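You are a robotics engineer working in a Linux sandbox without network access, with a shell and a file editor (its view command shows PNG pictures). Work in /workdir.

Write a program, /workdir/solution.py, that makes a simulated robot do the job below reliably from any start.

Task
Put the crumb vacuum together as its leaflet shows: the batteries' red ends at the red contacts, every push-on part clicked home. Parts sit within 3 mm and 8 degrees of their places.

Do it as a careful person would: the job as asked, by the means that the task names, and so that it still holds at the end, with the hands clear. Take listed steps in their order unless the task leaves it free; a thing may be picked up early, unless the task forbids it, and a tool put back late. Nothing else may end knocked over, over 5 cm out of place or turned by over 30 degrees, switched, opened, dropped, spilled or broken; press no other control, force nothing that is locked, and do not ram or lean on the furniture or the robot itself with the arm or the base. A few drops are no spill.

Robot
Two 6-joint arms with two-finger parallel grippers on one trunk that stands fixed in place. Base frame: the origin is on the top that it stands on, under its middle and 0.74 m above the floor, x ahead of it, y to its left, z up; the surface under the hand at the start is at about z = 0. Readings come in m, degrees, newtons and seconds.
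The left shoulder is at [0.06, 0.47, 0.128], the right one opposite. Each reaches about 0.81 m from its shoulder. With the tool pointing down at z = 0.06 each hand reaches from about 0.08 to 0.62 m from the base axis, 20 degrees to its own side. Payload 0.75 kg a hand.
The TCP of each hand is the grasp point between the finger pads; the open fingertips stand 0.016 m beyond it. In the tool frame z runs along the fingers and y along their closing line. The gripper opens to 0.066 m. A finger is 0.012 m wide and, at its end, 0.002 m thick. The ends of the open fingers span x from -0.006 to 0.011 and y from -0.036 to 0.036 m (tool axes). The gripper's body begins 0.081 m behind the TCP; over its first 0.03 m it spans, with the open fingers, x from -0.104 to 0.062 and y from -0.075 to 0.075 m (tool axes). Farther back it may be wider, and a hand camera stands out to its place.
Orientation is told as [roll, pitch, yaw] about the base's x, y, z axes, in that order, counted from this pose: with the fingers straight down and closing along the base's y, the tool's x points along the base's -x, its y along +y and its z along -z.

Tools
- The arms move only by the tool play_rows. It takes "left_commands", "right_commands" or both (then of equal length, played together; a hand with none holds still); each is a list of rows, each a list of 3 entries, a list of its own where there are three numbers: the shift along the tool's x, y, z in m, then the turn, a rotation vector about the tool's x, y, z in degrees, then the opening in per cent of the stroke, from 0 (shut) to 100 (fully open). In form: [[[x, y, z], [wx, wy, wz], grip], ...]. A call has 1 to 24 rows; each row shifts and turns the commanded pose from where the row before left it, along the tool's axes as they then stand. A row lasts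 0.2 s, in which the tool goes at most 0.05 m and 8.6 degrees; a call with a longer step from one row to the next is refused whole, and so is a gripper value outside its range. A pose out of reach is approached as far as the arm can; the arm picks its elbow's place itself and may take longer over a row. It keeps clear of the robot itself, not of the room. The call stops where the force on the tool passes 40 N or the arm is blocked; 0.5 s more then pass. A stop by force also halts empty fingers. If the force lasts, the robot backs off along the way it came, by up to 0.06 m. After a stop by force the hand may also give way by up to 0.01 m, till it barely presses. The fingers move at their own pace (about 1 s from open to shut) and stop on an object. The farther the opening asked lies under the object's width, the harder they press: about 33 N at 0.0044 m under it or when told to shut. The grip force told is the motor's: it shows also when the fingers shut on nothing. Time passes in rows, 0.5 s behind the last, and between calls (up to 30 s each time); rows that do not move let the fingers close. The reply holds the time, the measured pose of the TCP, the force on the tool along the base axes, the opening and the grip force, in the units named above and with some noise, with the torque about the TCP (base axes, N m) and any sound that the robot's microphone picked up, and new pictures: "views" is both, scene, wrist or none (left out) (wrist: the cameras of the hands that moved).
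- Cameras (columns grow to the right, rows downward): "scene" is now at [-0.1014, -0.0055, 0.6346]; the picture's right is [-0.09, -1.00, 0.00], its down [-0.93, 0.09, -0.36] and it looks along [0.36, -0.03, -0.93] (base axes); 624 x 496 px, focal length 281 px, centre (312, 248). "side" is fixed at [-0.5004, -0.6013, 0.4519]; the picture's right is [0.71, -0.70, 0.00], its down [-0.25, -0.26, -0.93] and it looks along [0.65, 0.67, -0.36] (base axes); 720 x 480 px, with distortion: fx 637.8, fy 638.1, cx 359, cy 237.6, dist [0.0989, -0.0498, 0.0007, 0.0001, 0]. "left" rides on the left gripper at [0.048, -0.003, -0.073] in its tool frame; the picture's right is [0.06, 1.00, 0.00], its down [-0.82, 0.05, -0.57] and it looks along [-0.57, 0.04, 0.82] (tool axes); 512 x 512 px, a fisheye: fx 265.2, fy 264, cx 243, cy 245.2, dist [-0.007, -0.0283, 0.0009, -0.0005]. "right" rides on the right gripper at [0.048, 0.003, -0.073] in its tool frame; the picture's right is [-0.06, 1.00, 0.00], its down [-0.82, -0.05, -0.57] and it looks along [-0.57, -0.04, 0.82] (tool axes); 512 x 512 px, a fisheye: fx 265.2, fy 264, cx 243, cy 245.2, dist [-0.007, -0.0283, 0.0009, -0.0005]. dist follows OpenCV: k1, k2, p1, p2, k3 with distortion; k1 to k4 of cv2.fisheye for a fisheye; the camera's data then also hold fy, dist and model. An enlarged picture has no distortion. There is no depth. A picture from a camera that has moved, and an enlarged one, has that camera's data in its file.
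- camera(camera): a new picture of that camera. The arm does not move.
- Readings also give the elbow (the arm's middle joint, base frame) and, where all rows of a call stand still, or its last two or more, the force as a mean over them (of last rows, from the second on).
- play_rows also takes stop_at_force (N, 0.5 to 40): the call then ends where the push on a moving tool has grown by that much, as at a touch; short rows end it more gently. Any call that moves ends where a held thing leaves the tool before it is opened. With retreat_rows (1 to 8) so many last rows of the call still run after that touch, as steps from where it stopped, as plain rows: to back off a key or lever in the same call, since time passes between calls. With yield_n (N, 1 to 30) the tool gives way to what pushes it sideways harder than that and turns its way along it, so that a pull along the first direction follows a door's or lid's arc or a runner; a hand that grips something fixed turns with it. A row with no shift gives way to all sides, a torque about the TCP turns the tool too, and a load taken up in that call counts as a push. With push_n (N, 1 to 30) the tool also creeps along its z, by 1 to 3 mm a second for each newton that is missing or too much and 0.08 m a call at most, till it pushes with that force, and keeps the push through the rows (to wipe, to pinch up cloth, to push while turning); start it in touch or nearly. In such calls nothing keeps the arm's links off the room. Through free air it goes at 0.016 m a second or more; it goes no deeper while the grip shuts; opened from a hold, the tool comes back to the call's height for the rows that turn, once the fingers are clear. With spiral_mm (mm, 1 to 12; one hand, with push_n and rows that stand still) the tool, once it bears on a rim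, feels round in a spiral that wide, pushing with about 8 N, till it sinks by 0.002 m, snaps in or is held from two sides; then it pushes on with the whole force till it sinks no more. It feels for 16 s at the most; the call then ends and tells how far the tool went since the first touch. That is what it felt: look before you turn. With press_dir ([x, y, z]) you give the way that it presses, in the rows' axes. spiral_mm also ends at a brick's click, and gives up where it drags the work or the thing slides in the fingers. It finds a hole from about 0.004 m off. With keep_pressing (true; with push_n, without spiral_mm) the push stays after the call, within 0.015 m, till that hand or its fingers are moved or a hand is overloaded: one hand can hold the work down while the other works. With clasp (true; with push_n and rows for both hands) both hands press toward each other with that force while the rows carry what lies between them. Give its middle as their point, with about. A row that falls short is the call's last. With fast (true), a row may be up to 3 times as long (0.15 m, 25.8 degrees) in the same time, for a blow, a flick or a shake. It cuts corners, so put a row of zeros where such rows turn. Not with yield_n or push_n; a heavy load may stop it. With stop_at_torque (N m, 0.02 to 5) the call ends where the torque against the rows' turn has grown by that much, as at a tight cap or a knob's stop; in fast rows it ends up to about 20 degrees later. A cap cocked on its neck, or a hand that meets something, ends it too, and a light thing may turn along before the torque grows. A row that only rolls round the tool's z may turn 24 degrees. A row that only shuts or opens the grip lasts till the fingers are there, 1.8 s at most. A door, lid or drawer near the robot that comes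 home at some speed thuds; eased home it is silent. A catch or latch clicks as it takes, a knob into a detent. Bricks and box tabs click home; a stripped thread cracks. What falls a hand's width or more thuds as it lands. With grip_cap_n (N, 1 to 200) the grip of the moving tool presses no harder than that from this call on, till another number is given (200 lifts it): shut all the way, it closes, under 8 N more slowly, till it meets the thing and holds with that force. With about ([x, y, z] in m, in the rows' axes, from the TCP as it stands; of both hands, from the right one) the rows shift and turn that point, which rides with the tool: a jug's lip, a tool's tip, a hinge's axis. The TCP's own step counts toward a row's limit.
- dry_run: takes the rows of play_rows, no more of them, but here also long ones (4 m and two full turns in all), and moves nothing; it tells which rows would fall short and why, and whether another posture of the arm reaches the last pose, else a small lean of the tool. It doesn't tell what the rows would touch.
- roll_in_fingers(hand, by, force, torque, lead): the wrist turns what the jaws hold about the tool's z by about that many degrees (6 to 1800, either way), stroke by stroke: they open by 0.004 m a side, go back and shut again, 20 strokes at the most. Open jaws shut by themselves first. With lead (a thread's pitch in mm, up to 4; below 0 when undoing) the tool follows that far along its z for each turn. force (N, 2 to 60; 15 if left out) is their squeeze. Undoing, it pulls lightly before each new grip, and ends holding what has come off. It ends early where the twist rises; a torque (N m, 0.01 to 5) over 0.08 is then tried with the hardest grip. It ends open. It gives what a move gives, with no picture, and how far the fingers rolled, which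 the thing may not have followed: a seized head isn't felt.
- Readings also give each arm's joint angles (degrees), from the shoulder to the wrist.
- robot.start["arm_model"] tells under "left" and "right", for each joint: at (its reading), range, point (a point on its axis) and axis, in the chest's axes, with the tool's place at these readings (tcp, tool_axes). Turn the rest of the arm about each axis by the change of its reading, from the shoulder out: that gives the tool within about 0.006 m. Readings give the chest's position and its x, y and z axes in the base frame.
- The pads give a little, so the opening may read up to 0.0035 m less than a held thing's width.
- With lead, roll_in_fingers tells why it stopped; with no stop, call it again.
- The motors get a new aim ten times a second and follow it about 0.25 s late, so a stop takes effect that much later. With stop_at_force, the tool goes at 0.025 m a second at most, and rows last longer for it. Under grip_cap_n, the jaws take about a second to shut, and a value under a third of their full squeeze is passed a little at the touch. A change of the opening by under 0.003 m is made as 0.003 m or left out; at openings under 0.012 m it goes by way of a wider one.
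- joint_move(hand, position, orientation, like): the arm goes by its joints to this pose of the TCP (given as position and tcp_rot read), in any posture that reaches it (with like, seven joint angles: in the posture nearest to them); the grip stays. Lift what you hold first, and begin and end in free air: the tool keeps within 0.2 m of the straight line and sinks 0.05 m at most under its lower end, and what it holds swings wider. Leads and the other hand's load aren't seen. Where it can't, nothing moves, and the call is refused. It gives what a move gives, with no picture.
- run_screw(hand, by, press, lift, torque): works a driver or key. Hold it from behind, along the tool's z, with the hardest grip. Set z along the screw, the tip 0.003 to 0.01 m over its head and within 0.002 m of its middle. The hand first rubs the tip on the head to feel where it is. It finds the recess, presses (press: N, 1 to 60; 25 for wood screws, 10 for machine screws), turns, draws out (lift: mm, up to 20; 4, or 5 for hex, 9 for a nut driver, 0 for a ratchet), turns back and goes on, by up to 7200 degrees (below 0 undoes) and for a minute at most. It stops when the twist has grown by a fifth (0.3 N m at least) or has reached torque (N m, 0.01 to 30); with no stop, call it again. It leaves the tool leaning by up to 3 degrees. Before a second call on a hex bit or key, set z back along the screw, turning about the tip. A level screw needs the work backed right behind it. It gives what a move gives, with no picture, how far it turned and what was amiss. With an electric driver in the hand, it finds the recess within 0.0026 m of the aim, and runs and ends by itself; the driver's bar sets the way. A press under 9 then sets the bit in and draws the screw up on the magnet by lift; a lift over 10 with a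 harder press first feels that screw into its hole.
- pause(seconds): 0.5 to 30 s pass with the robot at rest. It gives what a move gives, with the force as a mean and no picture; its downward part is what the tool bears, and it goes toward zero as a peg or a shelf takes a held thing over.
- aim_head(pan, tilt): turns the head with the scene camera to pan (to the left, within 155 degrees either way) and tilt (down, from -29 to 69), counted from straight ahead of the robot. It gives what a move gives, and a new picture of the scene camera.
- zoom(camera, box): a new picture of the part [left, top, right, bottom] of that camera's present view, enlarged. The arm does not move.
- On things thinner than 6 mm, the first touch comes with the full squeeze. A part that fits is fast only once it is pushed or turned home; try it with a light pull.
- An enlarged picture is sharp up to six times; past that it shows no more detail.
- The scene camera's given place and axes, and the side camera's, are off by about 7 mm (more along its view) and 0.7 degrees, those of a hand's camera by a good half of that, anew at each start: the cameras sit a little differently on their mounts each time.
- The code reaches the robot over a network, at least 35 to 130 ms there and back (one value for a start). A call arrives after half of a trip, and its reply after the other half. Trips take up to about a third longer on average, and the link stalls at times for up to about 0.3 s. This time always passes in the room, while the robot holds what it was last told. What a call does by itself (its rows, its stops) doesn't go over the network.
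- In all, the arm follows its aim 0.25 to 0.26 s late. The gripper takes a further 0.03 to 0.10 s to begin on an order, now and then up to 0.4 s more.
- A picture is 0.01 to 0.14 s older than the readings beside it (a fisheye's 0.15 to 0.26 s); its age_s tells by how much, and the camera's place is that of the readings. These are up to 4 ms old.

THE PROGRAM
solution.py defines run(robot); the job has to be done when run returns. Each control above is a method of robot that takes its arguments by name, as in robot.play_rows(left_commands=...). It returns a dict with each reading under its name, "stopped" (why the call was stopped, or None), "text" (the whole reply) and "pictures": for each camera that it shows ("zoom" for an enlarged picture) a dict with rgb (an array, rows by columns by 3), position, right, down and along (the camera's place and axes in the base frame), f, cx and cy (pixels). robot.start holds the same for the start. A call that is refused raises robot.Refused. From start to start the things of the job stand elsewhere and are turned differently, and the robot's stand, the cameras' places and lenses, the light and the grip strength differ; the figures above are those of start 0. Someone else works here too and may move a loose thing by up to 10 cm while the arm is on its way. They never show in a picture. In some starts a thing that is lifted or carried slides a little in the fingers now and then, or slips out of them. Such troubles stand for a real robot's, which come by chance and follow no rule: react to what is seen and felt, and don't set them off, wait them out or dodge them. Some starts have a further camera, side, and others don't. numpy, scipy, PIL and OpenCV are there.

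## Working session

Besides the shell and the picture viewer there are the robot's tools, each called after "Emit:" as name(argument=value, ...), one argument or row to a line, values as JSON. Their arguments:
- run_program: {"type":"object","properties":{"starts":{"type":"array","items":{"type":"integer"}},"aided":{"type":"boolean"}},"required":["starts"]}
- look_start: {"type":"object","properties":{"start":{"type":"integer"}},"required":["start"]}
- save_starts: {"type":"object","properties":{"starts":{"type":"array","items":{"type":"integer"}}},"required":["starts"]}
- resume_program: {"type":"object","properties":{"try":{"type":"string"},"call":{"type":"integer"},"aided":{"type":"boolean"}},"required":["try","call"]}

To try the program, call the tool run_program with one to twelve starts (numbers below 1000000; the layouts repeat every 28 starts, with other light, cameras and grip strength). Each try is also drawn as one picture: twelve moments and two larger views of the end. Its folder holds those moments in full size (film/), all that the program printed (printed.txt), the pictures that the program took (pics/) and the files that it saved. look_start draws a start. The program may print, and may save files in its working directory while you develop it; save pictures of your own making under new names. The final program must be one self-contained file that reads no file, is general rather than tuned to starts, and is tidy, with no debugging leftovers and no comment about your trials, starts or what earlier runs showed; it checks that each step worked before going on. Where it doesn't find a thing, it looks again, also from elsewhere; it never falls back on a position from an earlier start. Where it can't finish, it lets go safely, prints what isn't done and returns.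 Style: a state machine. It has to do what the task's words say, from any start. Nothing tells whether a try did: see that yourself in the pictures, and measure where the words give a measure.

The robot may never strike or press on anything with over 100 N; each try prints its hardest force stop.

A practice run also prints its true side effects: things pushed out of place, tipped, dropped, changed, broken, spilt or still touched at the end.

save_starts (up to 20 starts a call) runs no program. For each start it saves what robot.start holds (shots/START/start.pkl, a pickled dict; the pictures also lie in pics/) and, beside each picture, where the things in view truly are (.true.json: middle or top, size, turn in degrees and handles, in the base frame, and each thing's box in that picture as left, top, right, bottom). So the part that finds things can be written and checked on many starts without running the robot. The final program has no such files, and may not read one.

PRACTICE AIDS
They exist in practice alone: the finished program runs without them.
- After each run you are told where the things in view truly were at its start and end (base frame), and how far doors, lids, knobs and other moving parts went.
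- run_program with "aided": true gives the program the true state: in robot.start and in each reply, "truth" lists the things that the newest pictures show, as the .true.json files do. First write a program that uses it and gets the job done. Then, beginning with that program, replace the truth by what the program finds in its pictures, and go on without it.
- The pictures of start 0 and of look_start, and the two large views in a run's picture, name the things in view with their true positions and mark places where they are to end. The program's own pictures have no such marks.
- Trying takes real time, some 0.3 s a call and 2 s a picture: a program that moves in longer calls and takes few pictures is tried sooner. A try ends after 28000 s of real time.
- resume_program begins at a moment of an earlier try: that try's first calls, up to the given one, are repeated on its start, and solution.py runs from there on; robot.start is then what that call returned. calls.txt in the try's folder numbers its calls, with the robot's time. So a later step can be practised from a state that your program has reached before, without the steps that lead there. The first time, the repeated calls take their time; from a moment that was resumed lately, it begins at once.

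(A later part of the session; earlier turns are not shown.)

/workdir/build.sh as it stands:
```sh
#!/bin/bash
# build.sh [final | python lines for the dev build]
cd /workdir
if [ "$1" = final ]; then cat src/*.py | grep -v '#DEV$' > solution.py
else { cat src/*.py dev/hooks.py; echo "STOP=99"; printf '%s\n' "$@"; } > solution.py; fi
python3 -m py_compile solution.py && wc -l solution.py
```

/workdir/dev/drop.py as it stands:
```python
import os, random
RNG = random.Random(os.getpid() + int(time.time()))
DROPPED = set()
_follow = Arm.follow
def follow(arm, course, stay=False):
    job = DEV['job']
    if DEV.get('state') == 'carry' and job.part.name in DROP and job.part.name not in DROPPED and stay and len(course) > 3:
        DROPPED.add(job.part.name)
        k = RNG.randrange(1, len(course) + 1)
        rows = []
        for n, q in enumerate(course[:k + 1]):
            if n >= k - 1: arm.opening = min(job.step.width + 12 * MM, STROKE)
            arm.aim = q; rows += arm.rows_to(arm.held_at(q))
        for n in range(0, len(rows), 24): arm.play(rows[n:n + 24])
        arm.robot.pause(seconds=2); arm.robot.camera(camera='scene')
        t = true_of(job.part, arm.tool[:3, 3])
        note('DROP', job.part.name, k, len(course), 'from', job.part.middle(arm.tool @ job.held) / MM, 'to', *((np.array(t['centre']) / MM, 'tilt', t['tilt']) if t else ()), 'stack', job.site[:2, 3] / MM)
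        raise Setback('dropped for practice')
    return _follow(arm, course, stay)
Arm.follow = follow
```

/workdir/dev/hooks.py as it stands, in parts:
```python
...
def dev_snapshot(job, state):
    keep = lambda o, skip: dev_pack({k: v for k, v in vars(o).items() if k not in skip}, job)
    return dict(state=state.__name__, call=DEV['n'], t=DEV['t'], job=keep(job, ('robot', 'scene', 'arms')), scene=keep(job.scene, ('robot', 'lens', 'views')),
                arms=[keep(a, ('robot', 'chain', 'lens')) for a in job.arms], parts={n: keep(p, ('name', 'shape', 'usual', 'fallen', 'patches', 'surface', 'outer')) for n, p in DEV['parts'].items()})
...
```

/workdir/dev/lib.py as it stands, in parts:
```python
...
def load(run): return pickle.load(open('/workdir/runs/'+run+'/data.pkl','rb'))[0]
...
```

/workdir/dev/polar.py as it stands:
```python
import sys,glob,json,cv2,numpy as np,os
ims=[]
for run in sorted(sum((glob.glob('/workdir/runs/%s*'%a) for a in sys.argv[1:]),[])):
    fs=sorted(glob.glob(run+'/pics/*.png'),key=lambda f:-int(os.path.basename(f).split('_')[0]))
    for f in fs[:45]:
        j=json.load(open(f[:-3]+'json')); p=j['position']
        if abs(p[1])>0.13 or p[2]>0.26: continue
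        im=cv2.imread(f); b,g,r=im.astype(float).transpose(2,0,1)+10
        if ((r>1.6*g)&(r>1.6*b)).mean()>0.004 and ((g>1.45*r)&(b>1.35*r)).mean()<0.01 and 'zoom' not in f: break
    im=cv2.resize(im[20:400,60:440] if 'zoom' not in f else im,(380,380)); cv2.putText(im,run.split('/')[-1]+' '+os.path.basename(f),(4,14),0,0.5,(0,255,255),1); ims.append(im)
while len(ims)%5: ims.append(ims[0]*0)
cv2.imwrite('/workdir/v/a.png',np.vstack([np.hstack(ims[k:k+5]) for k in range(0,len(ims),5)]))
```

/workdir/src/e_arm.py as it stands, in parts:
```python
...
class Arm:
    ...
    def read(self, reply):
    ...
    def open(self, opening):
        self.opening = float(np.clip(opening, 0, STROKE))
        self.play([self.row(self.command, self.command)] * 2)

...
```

View /workdir/v/a.png

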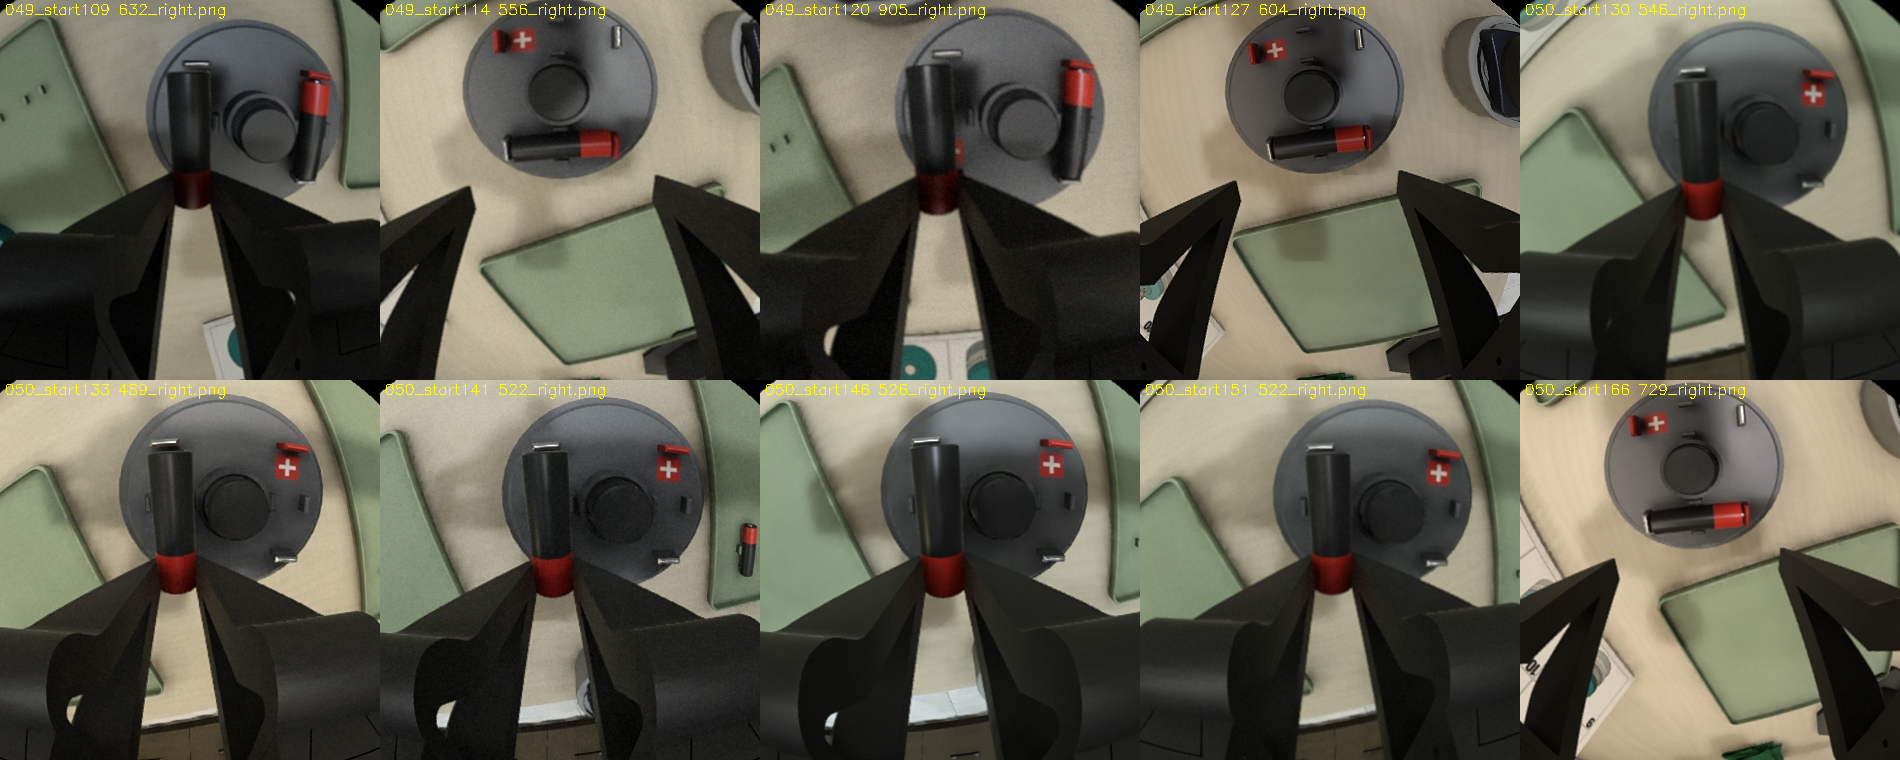

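```bash
cd /workdir && python3 - <<'E'
s=open('dev/polar.py').read()
a=s.index("    for f in fs[:45]:"); b=s.index("    im=cv2.resize")
s=s[:a]+'''    got=[]
    for f in fs[:45]:
        j=json.load(open(f[:-3]+'json')); p=j['position']
        if abs(p[1])>0.15 or p[2]>0.3: continue
        im=cv2.imread(f); b,g,r=im.astype(float).transpose(2,0,1)+10
        if ((r>1.6*g)&(r>1.6*b)).mean()>0.01 and ((g>1.45*r)&(b>1.35*r)).mean()<0.01: got.append((f,im))
        if len(got)==2: break
    f,im=got[-1]
'''+s[b:]
open('dev/polar.py','w').write(s)
E
python3 dev/polar.py 049 050
```

```text
(no output)
```

View /workdir/v/a.png

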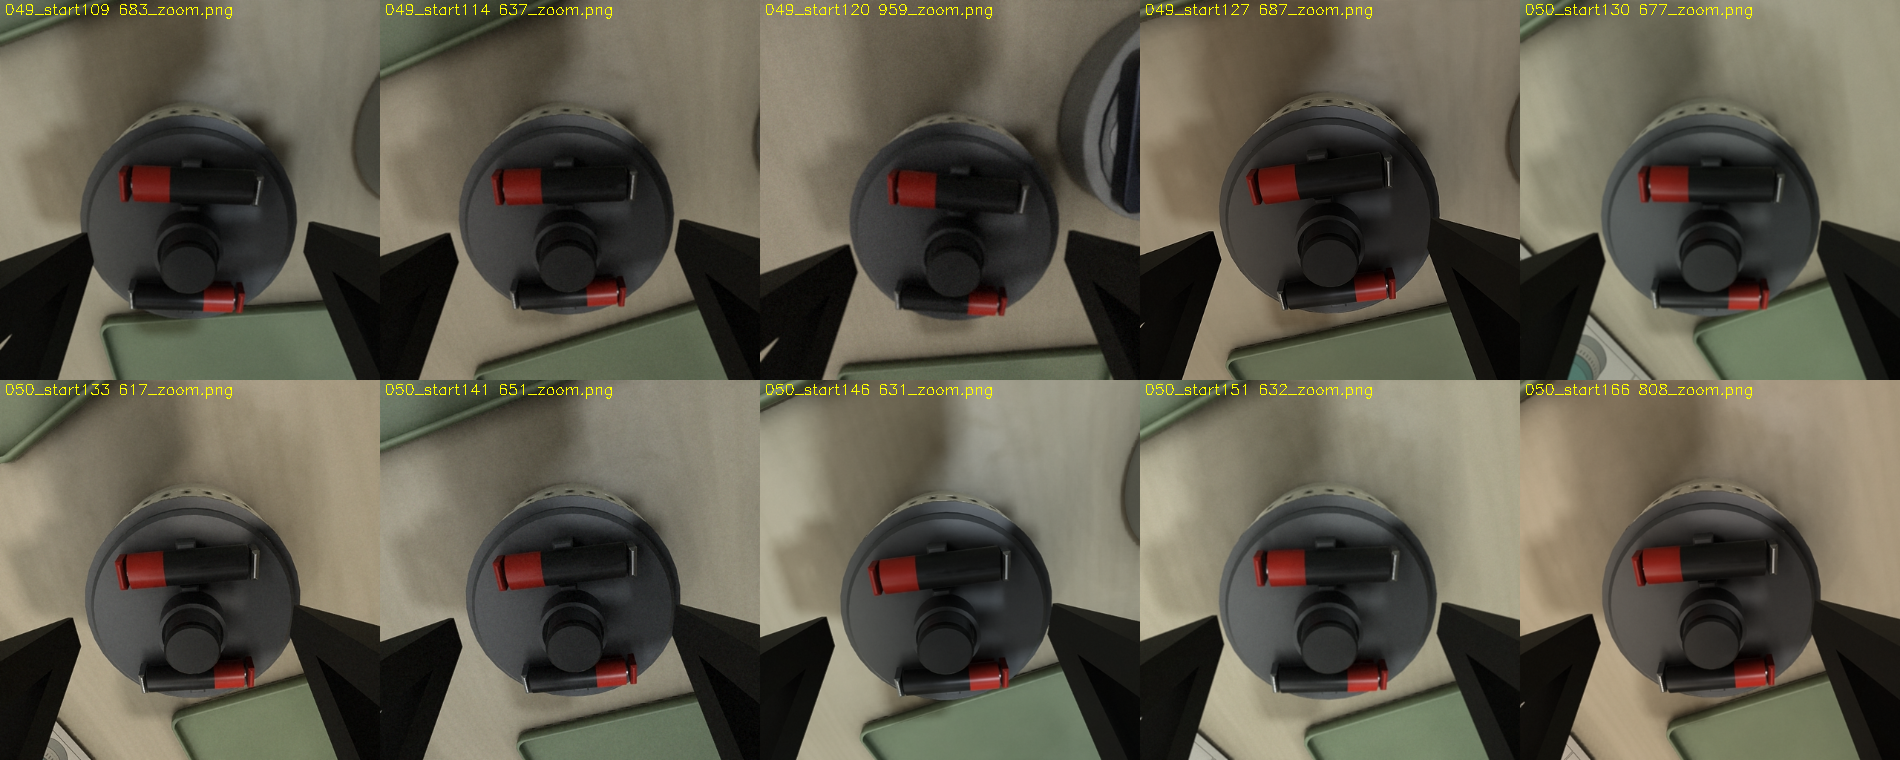

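```bash
cd /workdir && cmp solution.py dev/final_v1.py && cp -r src dev/src_v1 && ./build.sh "$(cat dev/drop.py)" "DROP=['first battery','top shell','push button']" "MOST_STATES=50"
```

```text
1982 solution.py
```

Emit:
run_program(
  starts=[33,35,42],
  aided=true,
)

```text
start 33: the program crashed; ended at 1011 s after 664 calls; force stops 0; side effects: none; picture: runs/051_start33/film.png
truly, at the start (base frame, m): dust pot middle [0.185, -0.001, 0.021], turned -172.0 degrees; mesh filter middle [0.177, 0.174, 0.01], turned -94.0 degrees; fan wheel middle [0.077, 0.273, 0.013], turned -35.0 degrees; small motor middle [0.164, -0.265, 0.016], turned 130.0 degrees; red-tipped battery middle [0.108, -0.163, 0.011], turned -85.0 degrees; red-tipped battery middle [0.112, -0.213, 0.011], turned -85.0 degrees; inlet valve middle [0.1, 0.179, 0.009], turned 65.0 degrees; fan housing middle [0.185, 0.298, 0.02], turned -94.0 degrees; battery deck middle [0.244, -0.178, 0.019], turned -85.0 degrees; top shell middle [0.255, -0.301, 0.029], turned -85.0 degrees; push button middle [0.155, -0.363, 0.014], turned -13.0 degrees; crumb vacuum leaflet middle [0.477, 0.019, 0.133], turned -87.0 degrees; green parts tray middle [0.19, -0.245, 0.011], turned -85.0 degrees; green parts tray middle [0.121, 0.24, 0.007], turned -94.0 degrees; yellow cloth middle [0.318, -0.552, 0.019], its own corners [[0.415, -0.626, 0.001], [0.371, -0.531, 0.001], [0.205, -0.461, 0.001], [0.344, -0.548, 0.047]], 27% lying open
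truly, at the end (base frame, m): dust pot middle [0.185, -0.007, 0.021], turned -173.0 degrees; mesh filter middle [0.185, -0.008, 0.035], turned -80.0 degrees; fan wheel middle [0.185, -0.007, 0.055], turned 79.0 degrees; small motor middle [0.185, -0.007, 0.08], turned 105.0 degrees; red-tipped battery middle [0.116, -0.196, 0.011], turned 99.0 degrees; red-tipped battery middle [0.113, -0.215, 0.011], turned -86.0 degrees; inlet valve middle [0.185, -0.007, 0.017], turned 69.0 degrees; fan housing middle [0.185, -0.007, 0.05], turned -126.0 degrees; battery deck middle [0.185, -0.007, 0.076], turned -108.0 degrees; top shell middle [0.256, -0.303, 0.029], turned -84.0 degrees; push button middle [0.156, -0.365, 0.014], turned -13.0 degrees; green duster middle [0.298, 0.554, 0.013], its own corners [[0.252, 0.494, 0.006], [0.265, 0.502, 0.013], [0.239, 0.519, 0.007], [0.295, 0.487, 0.013]], 29% lying open; yellow cloth middle [0.318, -0.552, 0.019], its own corners [[0.415, -0.626, 0.001], [0.371, -0.531, 0.001], [0.205, -0.461, 0.001], [0.344, -0.548, 0.047]], 27% lying open; green parts tray middle [0.19, -0.247, 0.011], turned -84.0 degrees; green parts tray middle [0.121, 0.24, 0.007], turned -94.0 degrees
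Setback in "check": the fan wheel is not where it was expected
The fan wheel is not in its seat and is taken up again.
Setback in "carry": dropped for practice
Setback in "pick": the fingers cannot get at the first battery
Setback in "pick": the fingers cannot get at the first battery
Setback in "pick": the fingers cannot get at the first battery
Setback in "pick": the fingers cannot get at the first battery
Setback in "pick": the fingers cannot get at the first battery
Setback in "pick": the fingers cannot get at the first battery
Not done: first battery, second battery, top shell, push button
Traceback (most recent call last):
  File "solution.py", line 1959, in run
    pickle.dump(DEV, open('data.pkl', 'wb'))
    ~~~~~~~~~~~^^^^^^^^^^^^^^^^^^^^^^^^^^^^^
_pickle.PicklingError: Can't pickle <class '<run_path>.Setback'>: import of module '<run_path>' failed

start 35: the program crashed; ended at 1731 s after 1128 calls; force stops 0; side effects: none; picture: runs/051_start35/film.png
truly, at the start (base frame, m): dust pot middle [0.174, 0.014, 0.021], turned 162.0 degrees; mesh filter middle [0.191, 0.158, 0.01], turned -142.0 degrees; fan wheel middle [0.096, 0.281, 0.013], turned -136.0 degrees; small motor middle [0.016, -0.252, 0.012], turned -172.0 degrees; red-tipped battery middle [0.099, -0.142, 0.011], turned -87.0 degrees; red-tipped battery middle [0.101, -0.192, 0.011], turned -87.0 degrees; inlet valve middle [0.079, 0.154, 0.009], turned -162.0 degrees; fan housing middle [0.21, 0.296, 0.02], turned -92.0 degrees; battery deck middle [0.234, -0.164, 0.019], turned -87.0 degrees; top shell middle [0.239, -0.288, 0.029], turned -87.0 degrees; push button middle [0.153, -0.24, 0.014], turned 49.0 degrees; crumb vacuum leaflet middle [0.493, 0.034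, 0.133], turned -73.0 degrees; green parts tray middle [0.176, -0.229, 0.011], turned -87.0 degrees; green parts tray middle [0.148, 0.236, 0.007], turned -92.0 degrees; blue parts tray middle [0.338, -0.14, -0.22], turned -90.0 degrees; white parts tray middle [0.338, 0.12, -0.221], turned -90.0 degrees
truly, at the end (base frame, m): dust pot middle [0.173, 0.016, 0.021], turned 162.0 degrees; mesh filter middle [0.173, 0.016, 0.035], turned -78.0 degrees; fan wheel middle [0.173, 0.016, 0.055], turned -139.0 degrees; small motor middle [0.173, 0.016, 0.08], turned 97.0 degrees; red-tipped battery middle [0.18, 0.043, 0.082], turned 76.0 degrees; red-tipped battery middle [0.167, -0.011, 0.082], turned -104.0 degrees; inlet valve middle [0.173, 0.016, 0.017], turned -153.0 degrees; fan housing middle [0.173, 0.016, 0.05], turned -119.0 degrees; battery deck middle [0.173, 0.016, 0.076], turned -104.0 degrees; top shell middle [0.173, 0.016, 0.094], turned -63.0 degrees; push button middle [0.127, -0.482, 0.011], turned -5.0 degrees; yellow cloth middle [0.318, -0.552, 0.019], its own corners [[0.415, -0.626, 0.001], [0.371, -0.531, 0.001], [0.205, -0.461, 0.001], [0.344, -0.548, 0.047]], 27% lying open; green duster middle [0.298, 0.554, 0.013], its own corners [[0.252, 0.494, 0.006], [0.265, 0.502, 0.013], [0.239, 0.519, 0.007], [0.295, 0.487, 0.013]], 29% lying open; green parts tray middle [0.176, -0.229, 0.011], turned -87.0 degrees; green parts tray middle [0.148, 0.236, 0.007], turned -92.0 degrees
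Setback in "locate": the fan wheel is not where it was expected
Setback in "carry": dropped for practice
Setback in "carry": dropped for practice
Setback in "carry": dropped for practice
Setback in "pick": the fingers cannot get at the push button
Setback in "look_around": the push button is nowhere to be seen
Setback in "locate": the push button is not where it was expected
Setback in "locate": the push button is not where it was expected
Setback in "look_around": the push button is nowhere to be seen
Setback in "locate": the push button is not where it was expected
Setback in "locate": the push button is not where it was expected
Not done: push button
Traceback (most recent call last):
  File "solution.py", line 1959, in run
    pickle.dump(DEV, open('data.pkl', 'wb'))
    ~~~~~~~~~~~^^^^^^^^^^^^^^^^^^^^^^^^^^^^^
_pickle.PicklingError: Can't pickle <class '<run_path>.Setback'>: import of module '<run_path>' failed

start 42: the program crashed; ended at 1181 s after 880 calls; force stops 0; side effects: none; picture: runs/051_start42/film.png
truly, at the start (base frame, m): dust pot middle [0.226, 0.008, 0.021], turned 112.0 degrees; mesh filter middle [0.228, 0.183, 0.01], turned -90.0 degrees; fan wheel middle [0.069, 0.321, 0.013], turned -157.0 degrees; small motor middle [0.076, -0.327, 0.016], turned 156.0 degrees; red-tipped battery middle [0.1, -0.155, 0.011], turned -86.0 degrees; red-tipped battery middle [0.104, -0.205, 0.011], turned -86.0 degrees; inlet valve middle [0.144, 0.234, 0.009], turned -167.0 degrees; fan housing middle [0.228, 0.307, 0.02], turned -90.0 degrees; battery deck middle [0.236, -0.172, 0.019], turned -86.0 degrees; top shell middle [0.245, -0.296, 0.029], turned -86.0 degrees; push button middle [0.133, -0.247, 0.014], turned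 158.0 degrees; crumb vacuum leaflet middle [0.466, 0.0, 0.133], turned -97.0 degrees; green parts tray middle [0.181, -0.239, 0.011], turned -86.0 degrees; green parts tray middle [0.168, 0.245, 0.007], turned -90.0 degrees; blue parts tray middle [0.338, -0.14, -0.22], turned -90.0 degrees; white parts tray middle [0.338, 0.12, -0.221], turned -90.0 degrees
truly, at the end (base frame, m): dust pot middle [0.225, 0.007, 0.021], turned 111.0 degrees; mesh filter middle [0.224, 0.006, 0.035], turned -71.0 degrees; fan wheel middle [0.225, 0.006, 0.055], turned -142.0 degrees; small motor middle [0.225, 0.007, 0.08], turned 165.0 degrees; red-tipped battery middle [0.237, 0.032, 0.082], turned -115.0 degrees; red-tipped battery middle [0.214, -0.02, 0.082], turned -114.0 degrees; inlet valve middle [0.225, 0.007, 0.017], turned -166.0 degrees; fan housing middle [0.225, 0.007, 0.05], turned -112.0 degrees; battery deck middle [0.225, 0.007, 0.076], turned -114.0 degrees; top shell middle [0.225, 0.007, 0.094], turned -70.0 degrees; push button middle [0.225, 0.007, 0.117], turned 162.0 degrees; yellow cloth middle [0.319, -0.551, 0.019], its own corners [[0.415, -0.625, 0.001], [0.371, -0.531, 0.001], [0.205, -0.461, 0.001], [0.344, -0.548, 0.047]], 27% lying open; green duster middle [0.298, 0.554, 0.013], its own corners [[0.252, 0.494, 0.006], [0.265, 0.502, 0.013], [0.239, 0.519, 0.007], [0.295, 0.487, 0.013]], 29% lying open; green parts tray middle [0.168, 0.245, 0.007], turned -90.0 degrees; green parts tray middle [0.181, -0.24, 0.011], turned -85.0 degrees
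Setback in "carry": dropped for practice
Setback in "carry": dropped for practice
Setback in "carry": dropped for practice
The crumb vacuum is put together.
Traceback (most recent call last):
  File "solution.py", line 1959, in run
    pickle.dump(DEV, open('data.pkl', 'wb'))
    ~~~~~~~~~~~^^^^^^^^^^^^^^^^^^^^^^^^^^^^^
_pickle.PicklingError: Can't pickle <class '<run_path>.Setback'>: import of module '<run_path>' failed
```

```bash
cd /workdir; cp dev/final_v1.py solution.py; for r in runs/051_*; do echo $r; grep -E "DROP|SETBACK|accept" $r/log.txt | cut -c1-150 | tail -n +6; done
```

```text
runs/051_start33
== [50] accept battery deck t=554 call=411 cpu=199
== [61] accept motor t=714 call=513 cpu=250
DROP first battery 3 24 from [ 115.36 -146.61   50.87] to [ 116. -196.   11.] tilt 90 stack [185.98  -9.75]
!! SETBACK carry dropped for practice @ follow:1978 < go:798 < travel:1334 < carry:1681
!! SETBACK pick the fingers cannot get at the first battery @ pick:1655
!! SETBACK pick the fingers cannot get at the first battery @ pick:1655
!! SETBACK pick the fingers cannot get at the first battery @ pick:1655
!! SETBACK pick the fingers cannot get at the first battery @ pick:1655
!! SETBACK pick the fingers cannot get at the first battery @ pick:1655
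!! SETBACK pick the fingers cannot get at the first battery @ pick:1655
runs/051_start35
== [52] accept battery deck t=554 call=403 cpu=219
== [63] accept motor t=706 call=503 cpu=270
DROP first battery 14 25 from [159.58 -47.35 119.57] to [173.  17.  76.] tilt 0 stack [183.5   14.92]
!! SETBACK carry dropped for practice @ follow:1978 < go:798 < travel:1334 < carry:1681
== [80] accept first battery t=841 call=624 cpu=290
== [89] accept second battery t=924 call=706 cpu=308
DROP top shell 4 19 from [ 202.63 -155.39   89.67] to [ 198. -165.   29.] tilt 0 stack [184.68  14.8 ]
!! SETBACK carry dropped for practice @ follow:1978 < go:798 < travel:1334 < carry:1681
== [105] accept top shell t=1060 call=812 cpu=338
DROP push button 11 16 from [182.38 -19.96 145.98] to [ 127. -482.   11.] tilt 90 stack [183.52  14.79]
!! SETBACK carry dropped for practice @ follow:1978 < go:798 < travel:1334 < carry:1681
!! SETBACK pick the fingers cannot get at the push button @ pick:1655
!! SETBACK look_around the push button is nowhere to be seen @ look_around:1557
!! SETBACK locate the push button is not where it was expected @ measure:1382 < measure_part:1389 < locate:1637
!! SETBACK locate the push button is not where it was expected @ measure:1382 < measure_part:1389 < locate:1637
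!! SETBACK look_around the push button is nowhere to be seen @ look_around:1557
!! SETBACK locate the push button is not where it was expected @ measure:1382 < measure_part:1389 < locate:1637
!! SETBACK locate the push button is not where it was expected @ measure:1382 < measure_part:1389 < locate:1637
runs/051_start42
== [53] accept motor t=582 call=437 cpu=193
DROP first battery 16 26 from [177.43 -42.8  121.47] to [225.   7.  76.] tilt 0 stack [215.92  14.74]
!! SETBACK carry dropped for practice @ follow:1978 < go:798 < travel:1334 < carry:1681
== [70] accept first battery t=729 call=553 cpu=225
== [79] accept second battery t=817 call=634 cpu=244
DROP top shell 6 20 from [ 211.73 -125.99  113.71] to [ 224. -186.   29.] tilt 0 stack [215.76  14.76]
!! SETBACK carry dropped for practice @ follow:1978 < go:798 < travel:1334 < carry:1681
== [95] accept top shell t=956 call=739 cpu=273
DROP push button 3 17 from [ 156.91 -166.35   77.4 ] to [ 143. -219.   14.] tilt 0 stack [216.13  14.32]
!! SETBACK carry dropped for practice @ follow:1978 < go:798 < travel:1334 < carry:1681
== [111] accept push button t=1173 call=877 cpu=344
```

```bash
cd /workdir && sed -i "s/keep(job, ('robot', 'scene', 'arms'))/keep(job, ('robot', 'scene', 'arms', 'troubles'))/" dev/hooks.py; awk '/accept motor/,/accept second battery/' runs/051_start42/log.txt | grep -v -E "  (DRY|find|head|placed|at grip|release)|^tray|glide|push F|^== .*plan" | sed -E 's/ +/ /g; s/ cpu=.*//' | cut -c1-150; echo; awk '/accept motor/,/accept second battery/' runs/051_start35/log.txt | grep -E "==|red|fit" | grep -v plan | sed -E 's/ +/ /g; s/ cpu=.*//' | cut -c1-130 | head -36
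```

```text
== [53] accept motor t=582 call=437
 red 0.462 -0.248
 red 0.532 -0.234
== [55] locate first battery t=582 call=438
 fit#65 first battery sup 0.89 n 121 at [ 96.3 -149.6 10.9] d [-2. 5. 0.1] tilt 88.1 true [ 100. -155. 11.] 90
 red 0.408 -0.254
== [56] pick first battery t=590 call=443
 fit#66 first battery sup 0.80 n 197 at [ 96.4 -149.8 11.3] d [ 0.1 -0.1 0.4] tilt 87.2 true [ 100. -155. 11.] 90
 width 12.5
 fit#67 first battery sup 0.89 n 124 at [ 96.4 -150.8 32.8] d [-0.3 0.4 0.5] tilt 89.0 true [ 100. -156. 32.] 90
== [57] carry first battery t=606 call=459
 TEXT 612.1 heard: thud
DROP first battery 16 26 from [177.43 -42.8 121.47] to [225. 7. 76.] tilt 0 stack [215.92 14.74]
!! SETBACK carry dropped for practice @ follow:1978 < go:798 < travel:1334 < carry:1681
== [58] recover first battery t=612 call=464
== [59] look_around first battery t=620 call=468
 fit#68 first battery sup 0.81 n 44 at [169.3 -54.3 6.8] d [169.3 -54.3 6.8] tilt 89.8 true [176. -60. 7.] 90
== [61] inspect first battery t=632 call=476
 fit#69 dust pot sup 0.60 n 559 at [216.4 14.5 50.3] d [ 0.5 7.2 -0.6] tilt 0.1 true [225. 7. 21.] 0
== [63] locate first battery t=641 call=481
 fit#70 first battery sup 0.72 n 123 at [170.3 -53.3 6.7] d [ 0.5 -6.4 -0.1] tilt 88.8 true [176. -60. 7.] 90
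 red 0.343 -0.238
== [64] pick first battery t=658 call=487
 fit#71 first battery sup 0.74 n 192 at [169.7 -53.3 6.7] d [-0.6 0. -0. ] tilt 89.7 true [176. -60. 7.] 90
 width 12.5
 fit#72 first battery sup 0.77 n 138 at [170. -52.9 25.6] d [ 0.5 0.4 -0.5] tilt 90.0 true [176. -60. 26.] 90
== [65] carry first battery t=675 call=502
 fit#73 first battery sup 0.75 n 138 at [225.1 39.5 118.4] d [ 0. -0.1 -0.3] tilt 90.9 true [234. 32. 119.] 92
 fit#74 dust pot sup 0.66 n 507 at [217.3 14.2 50.6] d [ 0.9 -0.1 0.4] tilt 0.3 true [225. 7. 21.] 0
== [66] insert first battery t=681 call=507
 left 12.235 False
== [67] carry first battery t=697 call=519
 fit#75 first battery sup 0.69 n 138 at [226.6 39.2 111.6] d [-0.2 -0. 0.3] tilt 89.8 true [235. 31. 112.] 91
 fit#76 dust pot sup 0.65 n 524 at [217.1 14.5 50.5] d [-0.2 -0. -0.1] tilt 0.3 true [225. 7. 21.] 0
== [68] insert first battery t=700 call=524
 left 2.385 False
== [69] check first battery t=723 call=548
 fit#77 dust pot sup 0.66 n 573 at [217.6 15.3 50.3] d [ 0.3 0.6 -0.3] tilt 0.3 true [225. 7. 21.] 0
 fit#78 first battery sup 0.69 n 196 at [226.7 40. 81. ] d [-0.1 -1.5 -0.1] tilt 88.8 true [236. 32. 82.] 90
 sits [-0.83 -1.42 -0.14] 0.5
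== [70] accept first battery t=729 call=553
== [72] locate second battery t=729 call=553
 fit#79 second battery sup 0.82 n 116 at [ 102. -200.1 10.8] d [ 0.9 -3.1 -0.1] tilt 89.1 true [ 104. -206. 11.] 90
 red 0.381 -0.265
== [73] pick second battery t=740 call=558
 fit#80 second battery sup 0.84 n 199 at [ 101.4 -200.4 11.2] d [-0.6 -0.3 0.4] tilt 87.3 true [ 104. -206. 11.] 90
 width 12.5
 fit#81 second battery sup 0.91 n 122 at [ 101.6 -200.6 33.2] d [0.4 0.6 0.7] tilt 88.6 true [ 104. -206. 32.] 90
== [74] carry second battery t=756 call=574
 fit#82 second battery sup 0.81 n 121 at [208.1 -14.5 108.4] d [ 1. -0.3 -1.5] tilt 89.7 true [214. -22. 109.] 91
 fit#83 dust pot sup 0.67 n 597 at [216.5 14.9 50.4] d [-1.3 -0.3 0.2] tilt 0.2 true [225. 7. 21.] 0
== [75] insert second battery t=761 call=579
 left 0.894 False
== [76] check second battery t=786 call=606
 fit#84 dust pot sup 0.64 n 1140 at [215.8 14.8 51.2] d [-0.6 -0.1 0.7] tilt 0.1 true [225. 7. 21.] 0
 fit#85 second battery sup 0.72 n 206 at [204.6 -12.4 85.4] d [-0.9 -0.9 3.3] tilt 89.5 true [213. -19. 82.] 90
 sits [-1.23 -1.02 3.26] 0.542
== [77] press second battery t=792 call=611
 left 1.363 False
== [78] check second battery t=814 call=629
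 fit#86 dust pot sup 0.65 n 1153 at [215.8 14.9 51. ] d [-0. 0. -0.2] tilt 0.1 true [225. 7. 21.] 0
 fit#87 second battery sup 0.76 n 206 at [204.5 -12.4 85.2] d [-0.1 -0.1 3.3] tilt 89.8 true [213. -19. 82.] 90
 sits [-1.34 -1.13 3.27] 0.292
== [79] accept second battery t=817 call=634

== [63] accept motor t=706 call=503
 red 0.436 -0.276
 red 0.475 -0.253
== [65] locate first battery t=706 call=504
 fit#70 first battery sup 0.82 n 119 at [ 108. -143. 10.9] d [ 3.7 -3.9 0. ] tilt 88.9 true [ 98. -142. 11.] 90
 red 0.362 -0.282
== [66] pick first battery t=713 call=509
 fit#71 first battery sup 0.82 n 185 at [ 108. -141.2 11.1] d [-0. 1.8 0.2] tilt 87.8 true [ 98. -142. 11.] 90
 fit#72 first battery sup 0.94 n 85 at [ 107.7 -141.6 32.5] d [ 0.1 -0.3 0.2] tilt 88.4 true [ 98. -142. 32.] 90
== [67] carry first battery t=728 call=524
== [68] recover first battery t=733 call=529
== [69] look_around first battery t=741 call=533
 fit#73 first battery sup 0.87 n 44 at [153.4 -56.6 6.8] d [153.4 -56.6 6.8] tilt 89.9 true [143. -55. 7.] 90
== [71] inspect first battery t=753 call=541
 fit#74 dust pot sup 0.60 n 579 at [183.6 14.8 50.7] d [-2.4 -4.8 -0.7] tilt 0.1 true [173. 17. 21.] 0
== [73] locate first battery t=761 call=546
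 fit#75 first battery sup 0.77 n 123 at [154. -55.2 6.8] d [ 2.8 6.1 -0. ] tilt 89.9 true [143. -55. 7.] 90
 red 0.316 -0.27
== [74] pick first battery t=773 call=552
 fit#76 first battery sup 0.71 n 183 at [154.2 -56.2 6.8] d [ 0.2 -1. -0. ] tilt 90.5 true [143. -55. 7.] 90
 fit#77 first battery sup 0.71 n 97 at [152.6 -54.7 24.4] d [-0.6 1.1 -1.5] tilt 89.5 true [142. -55. 26.] 90
== [75] carry first battery t=789 call=567
 fit#78 first battery sup 0.78 n 98 at [189.7 38.6 115.3] d [ 0.1 -0.4 2.6] tilt 89.3 true [179. 40. 115.] 91
 fit#79 dust pot sup 0.74 n 541 at [183.9 15.2 51.3] d [0.4 0.4 0.5] tilt 0.1 true [173. 17. 21.] 0
== [76] insert first battery t=795 call=572
== [77] check first battery t=817 call=599
 fit#80 dust pot sup 0.71 n 605 at [183.5 14.5 50.8] d [-0.4 -0.8 -0.5] tilt 0.1 true [173. 16. 21.] 0
 fit#81 first battery sup 0.78 n 199 at [190.6 41.2 84.3] d [-0.7 -0.8 2.7] tilt 86.8 true [180. 43. 82.] 90
== [78] press first battery t=823 call=604
== [79] check first battery t=838 call=619
 fit#82 dust pot sup 0.70 n 593 at [183.4 14.9 52.7] d [-0.1 0.3 1.9] tilt 0.1 true [173. 16. 21.] 0
 fit#83 first battery sup 0.76 n 197 at [190.5 41.3 83.7] d [ 0. -0.3 0.1] tilt 87.6 true [180. 43. 82.] 90
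== [80] accept first battery t=841 call=624
== [82] locate second battery t=841 call=624
 fit#84 second battery sup 0.86 n 111 at [ 110.1 -191.9 10.9] d [-0.6 0.7 0.1] tilt 88.7 true [ 101. -193. 11.] 90
 red 0.35 -0.289
```

```bash
cd /workdir && python3 dev/polar.py 051_start42 051_start35
```

```text
Traceback (most recent call last):
  File "/workdir/dev/polar.py", line 12, in <module>
    f,im=got[-1]
         ~~~^^^^
IndexError: list index out of range
```

View /workdir/v/a.png

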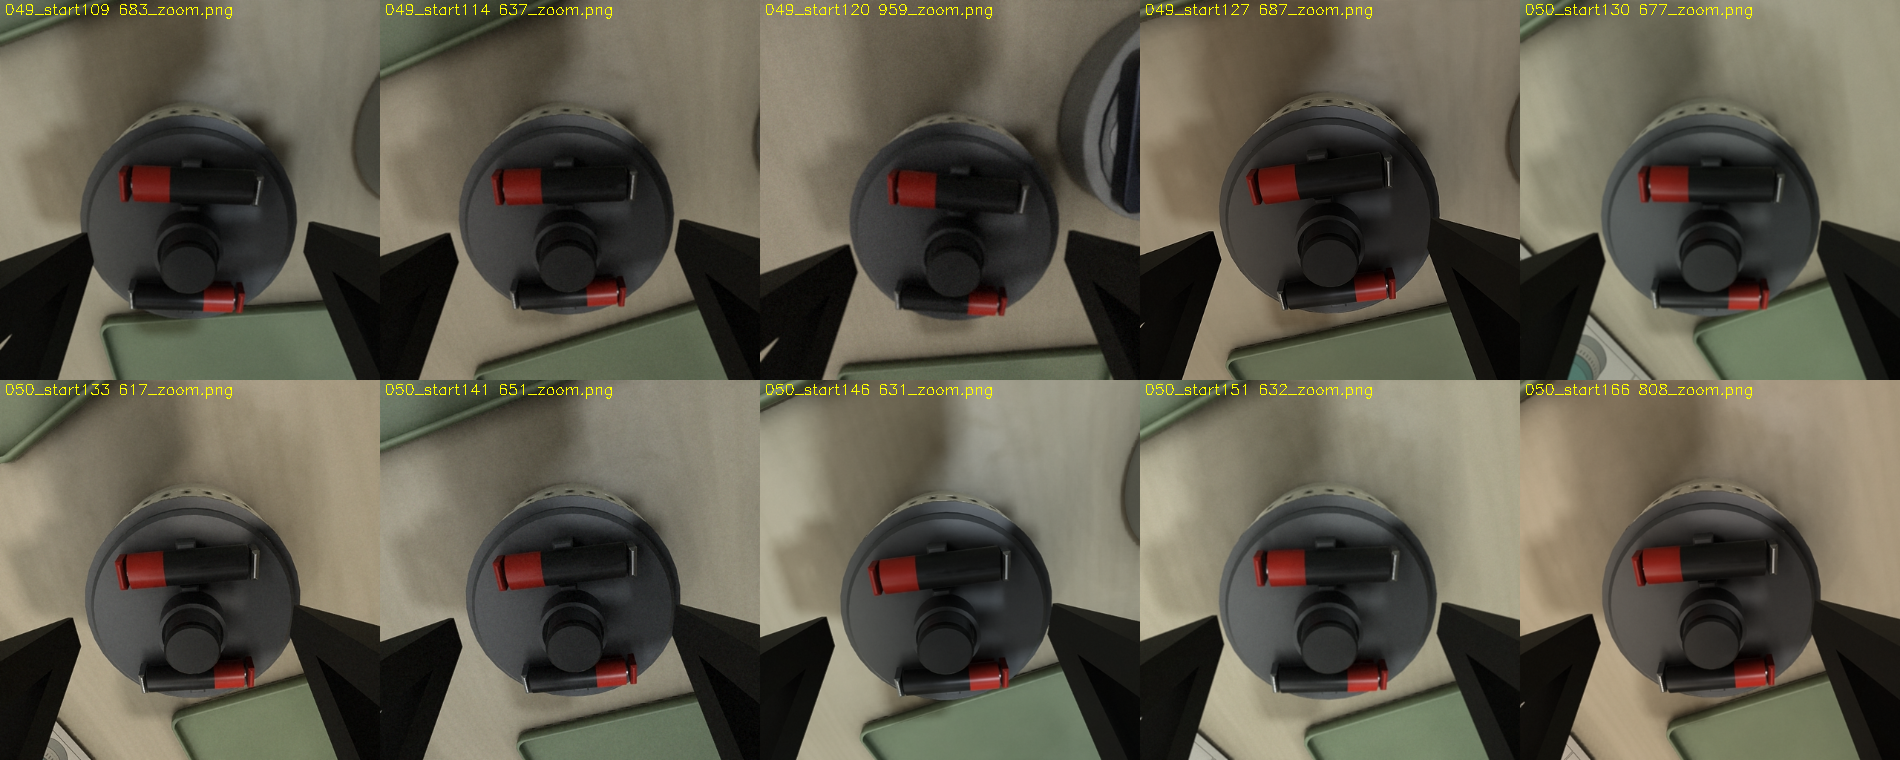

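```bash
cd /workdir && sed -i 's/fs\[:45\]/fs/' dev/polar.py && python3 dev/polar.py 051_start42 051_start35 && python3 -c "
import cv2; im=cv2.imread('v/a.png'); cv2.imwrite('v/a.png',im[:,:760])"
```

```text
(no output)
```

View /workdir/v/a.png

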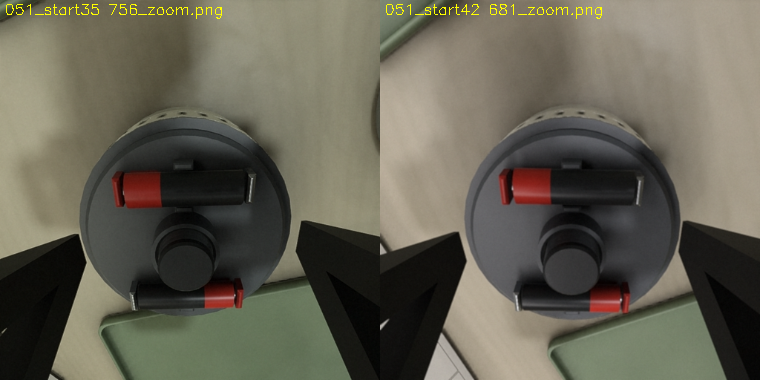

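```bash
cd /workdir && awk '/accept fan housing/,/accept fan wheel/' runs/051_start33/log.txt | grep -v -E "  (DRY|find|head|placed|at grip|release)|^tray|^== .*plan" | sed -E 's/ +/ /g; s/ cpu=.*//' | cut -c1-260 | head -44; awk '/DROP first/,0' runs/051_start33/log.txt | grep -E "==|fit|head .*batt" | grep -v plan | sed -E 's/ +/ /g; s/ cpu=.*//' | cut -c1-130 | head -24
```

```text
== [25] accept fan housing t=274 call=213
 fit#31 dust pot sup 0.77 n 1004 at [189.7 -5.5 33.2] d [ 0.3 -0.2 0.1] tilt 0.0 true [185. -3. 21.] 0
== [27] locate fan wheel t=274 call=214
 fit#32 fan wheel sup 0.86 n 380 at [ 86.5 272.6 12.9] d [0.8 3.4 0.4] tilt 0.7 true [ 77. 273. 13.] 0
== [28] pick fan wheel t=283 call=218
 fit#33 fan wheel sup 0.71 n 717 at [ 86.5 272.5 13.1] d [-0. -0.1 0.2] tilt 1.1 true [ 77. 273. 13.] 0
 glide 13.2(-1.4,0.9|-3) 9.8(-0.5,0.8|-3) 6.6(-0.1,0.4|-3) 4.4(-0.2,1.1|-3) 3.0(-0.2,0.4|-3) 1.5(0.1,0.6|-3) -0.1(-0.0,-0.0|-4)
 width 12.7
 fit#34 fan wheel sup 0.63 n 445 at [ 85.3 271.8 32. ] d [-0.5 -0.6 -0.3] tilt 1.3 true [ 76. 272. 32.] 0
== [29] carry fan wheel t=296 call=232
 fit#35 fan wheel sup 0.63 n 448 at [187.6 -4.6 83. ] d [-0.1 -0.8 -0.2] tilt 0.7 true [183. -2. 83.] 2
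 fit#36 dust pot sup 0.88 n 581 at [189.7 -5.8 33.3] d [ 0. -0.3 0. ] tilt 0.0 true [185. -3. 21.] 0
== [30] insert fan wheel t=303 call=237
 glide 12.3(0.4,0.3|-3) 10.2(0.5,1.9|-1) 5.3(-0.8,-0.0|-3) 5.1(-0.8,0.3|-1) 3.6(-1.0,0.5|-1) 2.0(-0.8,0.1|-2) 0.3(-1.0,0.4|-2)
 push F0:10.9(-0.7,-0.4|3N) F0:9.4(-0.6,-0.4|3N) F0:8.9(-0.6,-0.4|2N) F3:7.6(-0.4,-0.7|7N) F3:7.5(-0.3,-0.6|8N) F6:7.1(0.0,-1.1|12N) F9:5.8(0.6,-2.7|14N) F9:5.4(1.0,-2.8|11N) F14:5.3(1.4,-2.9|18N)
 left 5.298 False
== [31] check fan wheel t=327 call=258
 fit#37 dust pot sup 0.67 n 821 at [189.7 -5.8 33.2] d [-0. 0. -0.1] tilt 0.1 true [185. -4. 21.] 0
 fit#38 fan wheel sup 0.14 n 645 at [197.4 -16.7 54.3] d [ 7. -8.3 -0.4] tilt 1.3 true [210. 1. 93.] 65
 fit#39 fan wheel sup 0.12 n 555 at [191.5 -13.9 56.5] d [ 1.1 -5.5 -0.2] tilt 18.1 true [210. 1. 93.] 65
!! SETBACK check the fan wheel is not where it was expected @ measure:1382 < measure_part:1389 < check:1726
== [32] recover fan wheel t=330 call=263
== [33] check fan wheel t=344 call=265
 fit#40 dust pot sup 0.54 n 491 at [189.1 -5.2 33.3] d [-0.6 0.6 0.1] tilt 0.2 true [185. -4. 21.] 0
 fit#41 fan wheel sup 0.18 n 497 at [198.5 -16.7 58.8] d [ 8.9 -8.8 4. ] tilt 0.1 true [202. 14. 65.] 24
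 fit#42 fan wheel sup 0.73 n 486 at [206.8 12.4 64.9] d [17.1 20.3 8.1] tilt 23.8 true [202. 14. 65.] 24
 sits [17.62 17.55 10.15] 23.934
== [34] pick fan wheel t=348 call=270
 fit#43 fan wheel sup 0.61 n 734 at [206.6 11.5 64.7] d [-0.2 -0.9 -0.2] tilt 23.9 true [202. 14. 65.] 24
 glide 15.4(-3.0,-0.9|-5) 13.2(-2.0,0.9|-3) 11.0(-1.2,2.4|-1) 6.7(-0.7,1.2|-2) 4.3(-0.4,0.6|-3) 3.8(-0.4,1.0|-2) 1.9(-0.5,0.6|-2) 0.0(0.1,0.1|-3)
 width 12.2
 fit#44 fan wheel sup 0.65 n 467 at [204.2 10.1 81.7] d [ 0.1 0.4 -0.4] tilt 23.8 true [199. 13. 82.] 24
== [35] carry fan wheel t=377 call=285
 fit#45 fan wheel sup 0.65 n 464 at [186.5 -3.8 76. ] d [-0.2 -0.5 -0.3] tilt 1.0 true [181. -2. 76.] 1
 fit#46 dust pot sup 0.76 n 401 at [189. -6.1 33. ] d [-0.2 -0.9 -0.3] tilt 0.1 true [184. -4. 21.] 0
== [36] insert fan wheel t=382 call=290
 glide 11.4(-0.2,1.2|-4) 9.1(-0.2,1.2|-3) 7.2(-0.3,1.4|-2) 3.6(-0.5,0.2|-3) 2.8(-0.5,-0.1|-3) 2.6(-0.5,0.2|-2) 0.7(-0.5,-0.3|-3) 0.4(-0.5,-0.3|-2)
 push F0:10.0(-0.5,-0.5|2N) F0:8.4(-0.2,-1.1|3N) F0:8.2(0.0,-1.2|7N) F3:7.9(0.4,-1.5|9N) F6:7.3(0.7,-1.7|13N) F9:6.3(1.1,-2.5|13N) F9:2.5(1.3,-1.3|8N) F6:1.0(0.8,-0.5|8N) F6:-0.7(0.5,-0.6|10N) F6:-0.7(0.5,-0.6|12N) F9:-0.7(0.5,-0.6|17N) F14:-0.7(0.5,-0.7|20N)
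 left -0.742 False
== [37] check fan wheel t=406 call=315
 fit#47 dust pot sup 0.80 n 801 at [189. -6.6 33.4] d [-0.1 -0.4 0.5] tilt 0.1 true [184. -5. 21.] 0
 fit#48 fan wheel sup 0.77 n 654 at [188.8 -7.1 54.5] d [-1.1 1.1 -0.5] tilt 0.5 true [184. -5. 55.] 0
 sits [-0.13 -0.58 -0.5 ] 0.1
== [38] accept fan wheel t=409 call=320
== [66] recover first battery t=740 call=540
== [67] look_around first battery t=748 call=544
 fit#78 first battery sup 0.90 n 46 at [ 113.9 -199.9 10.9] d [ 113.9 -199.9 10.9] tilt 89.8 true [ 116. -196. 11.] 90
== [69] inspect first battery t=762 call=551
 fit#79 dust pot sup 0.63 n 585 at [186.1 -13. 50.9] d [ 4. -8.1 -0.5] tilt 0.2 true [185. -7. 21.] 0
== [70] inspect first battery t=770 call=556
 fit#80 dust pot sup 0.61 n 572 at [186.1 -11.8 50.9] d [ 0. 1.3 -0. ] tilt 0.3 true [185. -7. 21.] 0
== [72] locate first battery t=776 call=560
 fit#81 first battery sup 0.85 n 109 at [ 113.5 -199.4 10.9] d [-4.4 7.3 0.1] tilt 89.7 true [ 116. -196. 11.] 90
== [73] pick first battery t=785 call=565
== [74] recover first battery t=785 call=565
== [75] survey first battery t=789 call=567
 head first battery [ 115.36 -218.02 10.85]
 head second battery [ 118.81 -199.37 10.85]
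== [77] inspect first battery t=796 call=573
 fit#82 dust pot sup 0.69 n 567 at [184.8 -12. 51.3] d [ 3.9 -5.7 -1.1] tilt 0.3 true [185. -7. 21.] 0
== [79] locate first battery t=814 call=577
 fit#83 first battery sup 0.80 n 109 at [ 111.9 -199.2 10.9] d [-1.8 23.8 0. ] tilt 90.9 true [ 116. -196. 11.] 90
== [80] pick first battery t=828 call=582
== [81] recover first battery t=828 call=582
== [82] survey first battery t=832 call=584
 head first battery [ 118.81 -199.37 10.85]
 head second battery [ 115.31 -218.03 10.85]
== [84] inspect first battery t=838 call=590
```

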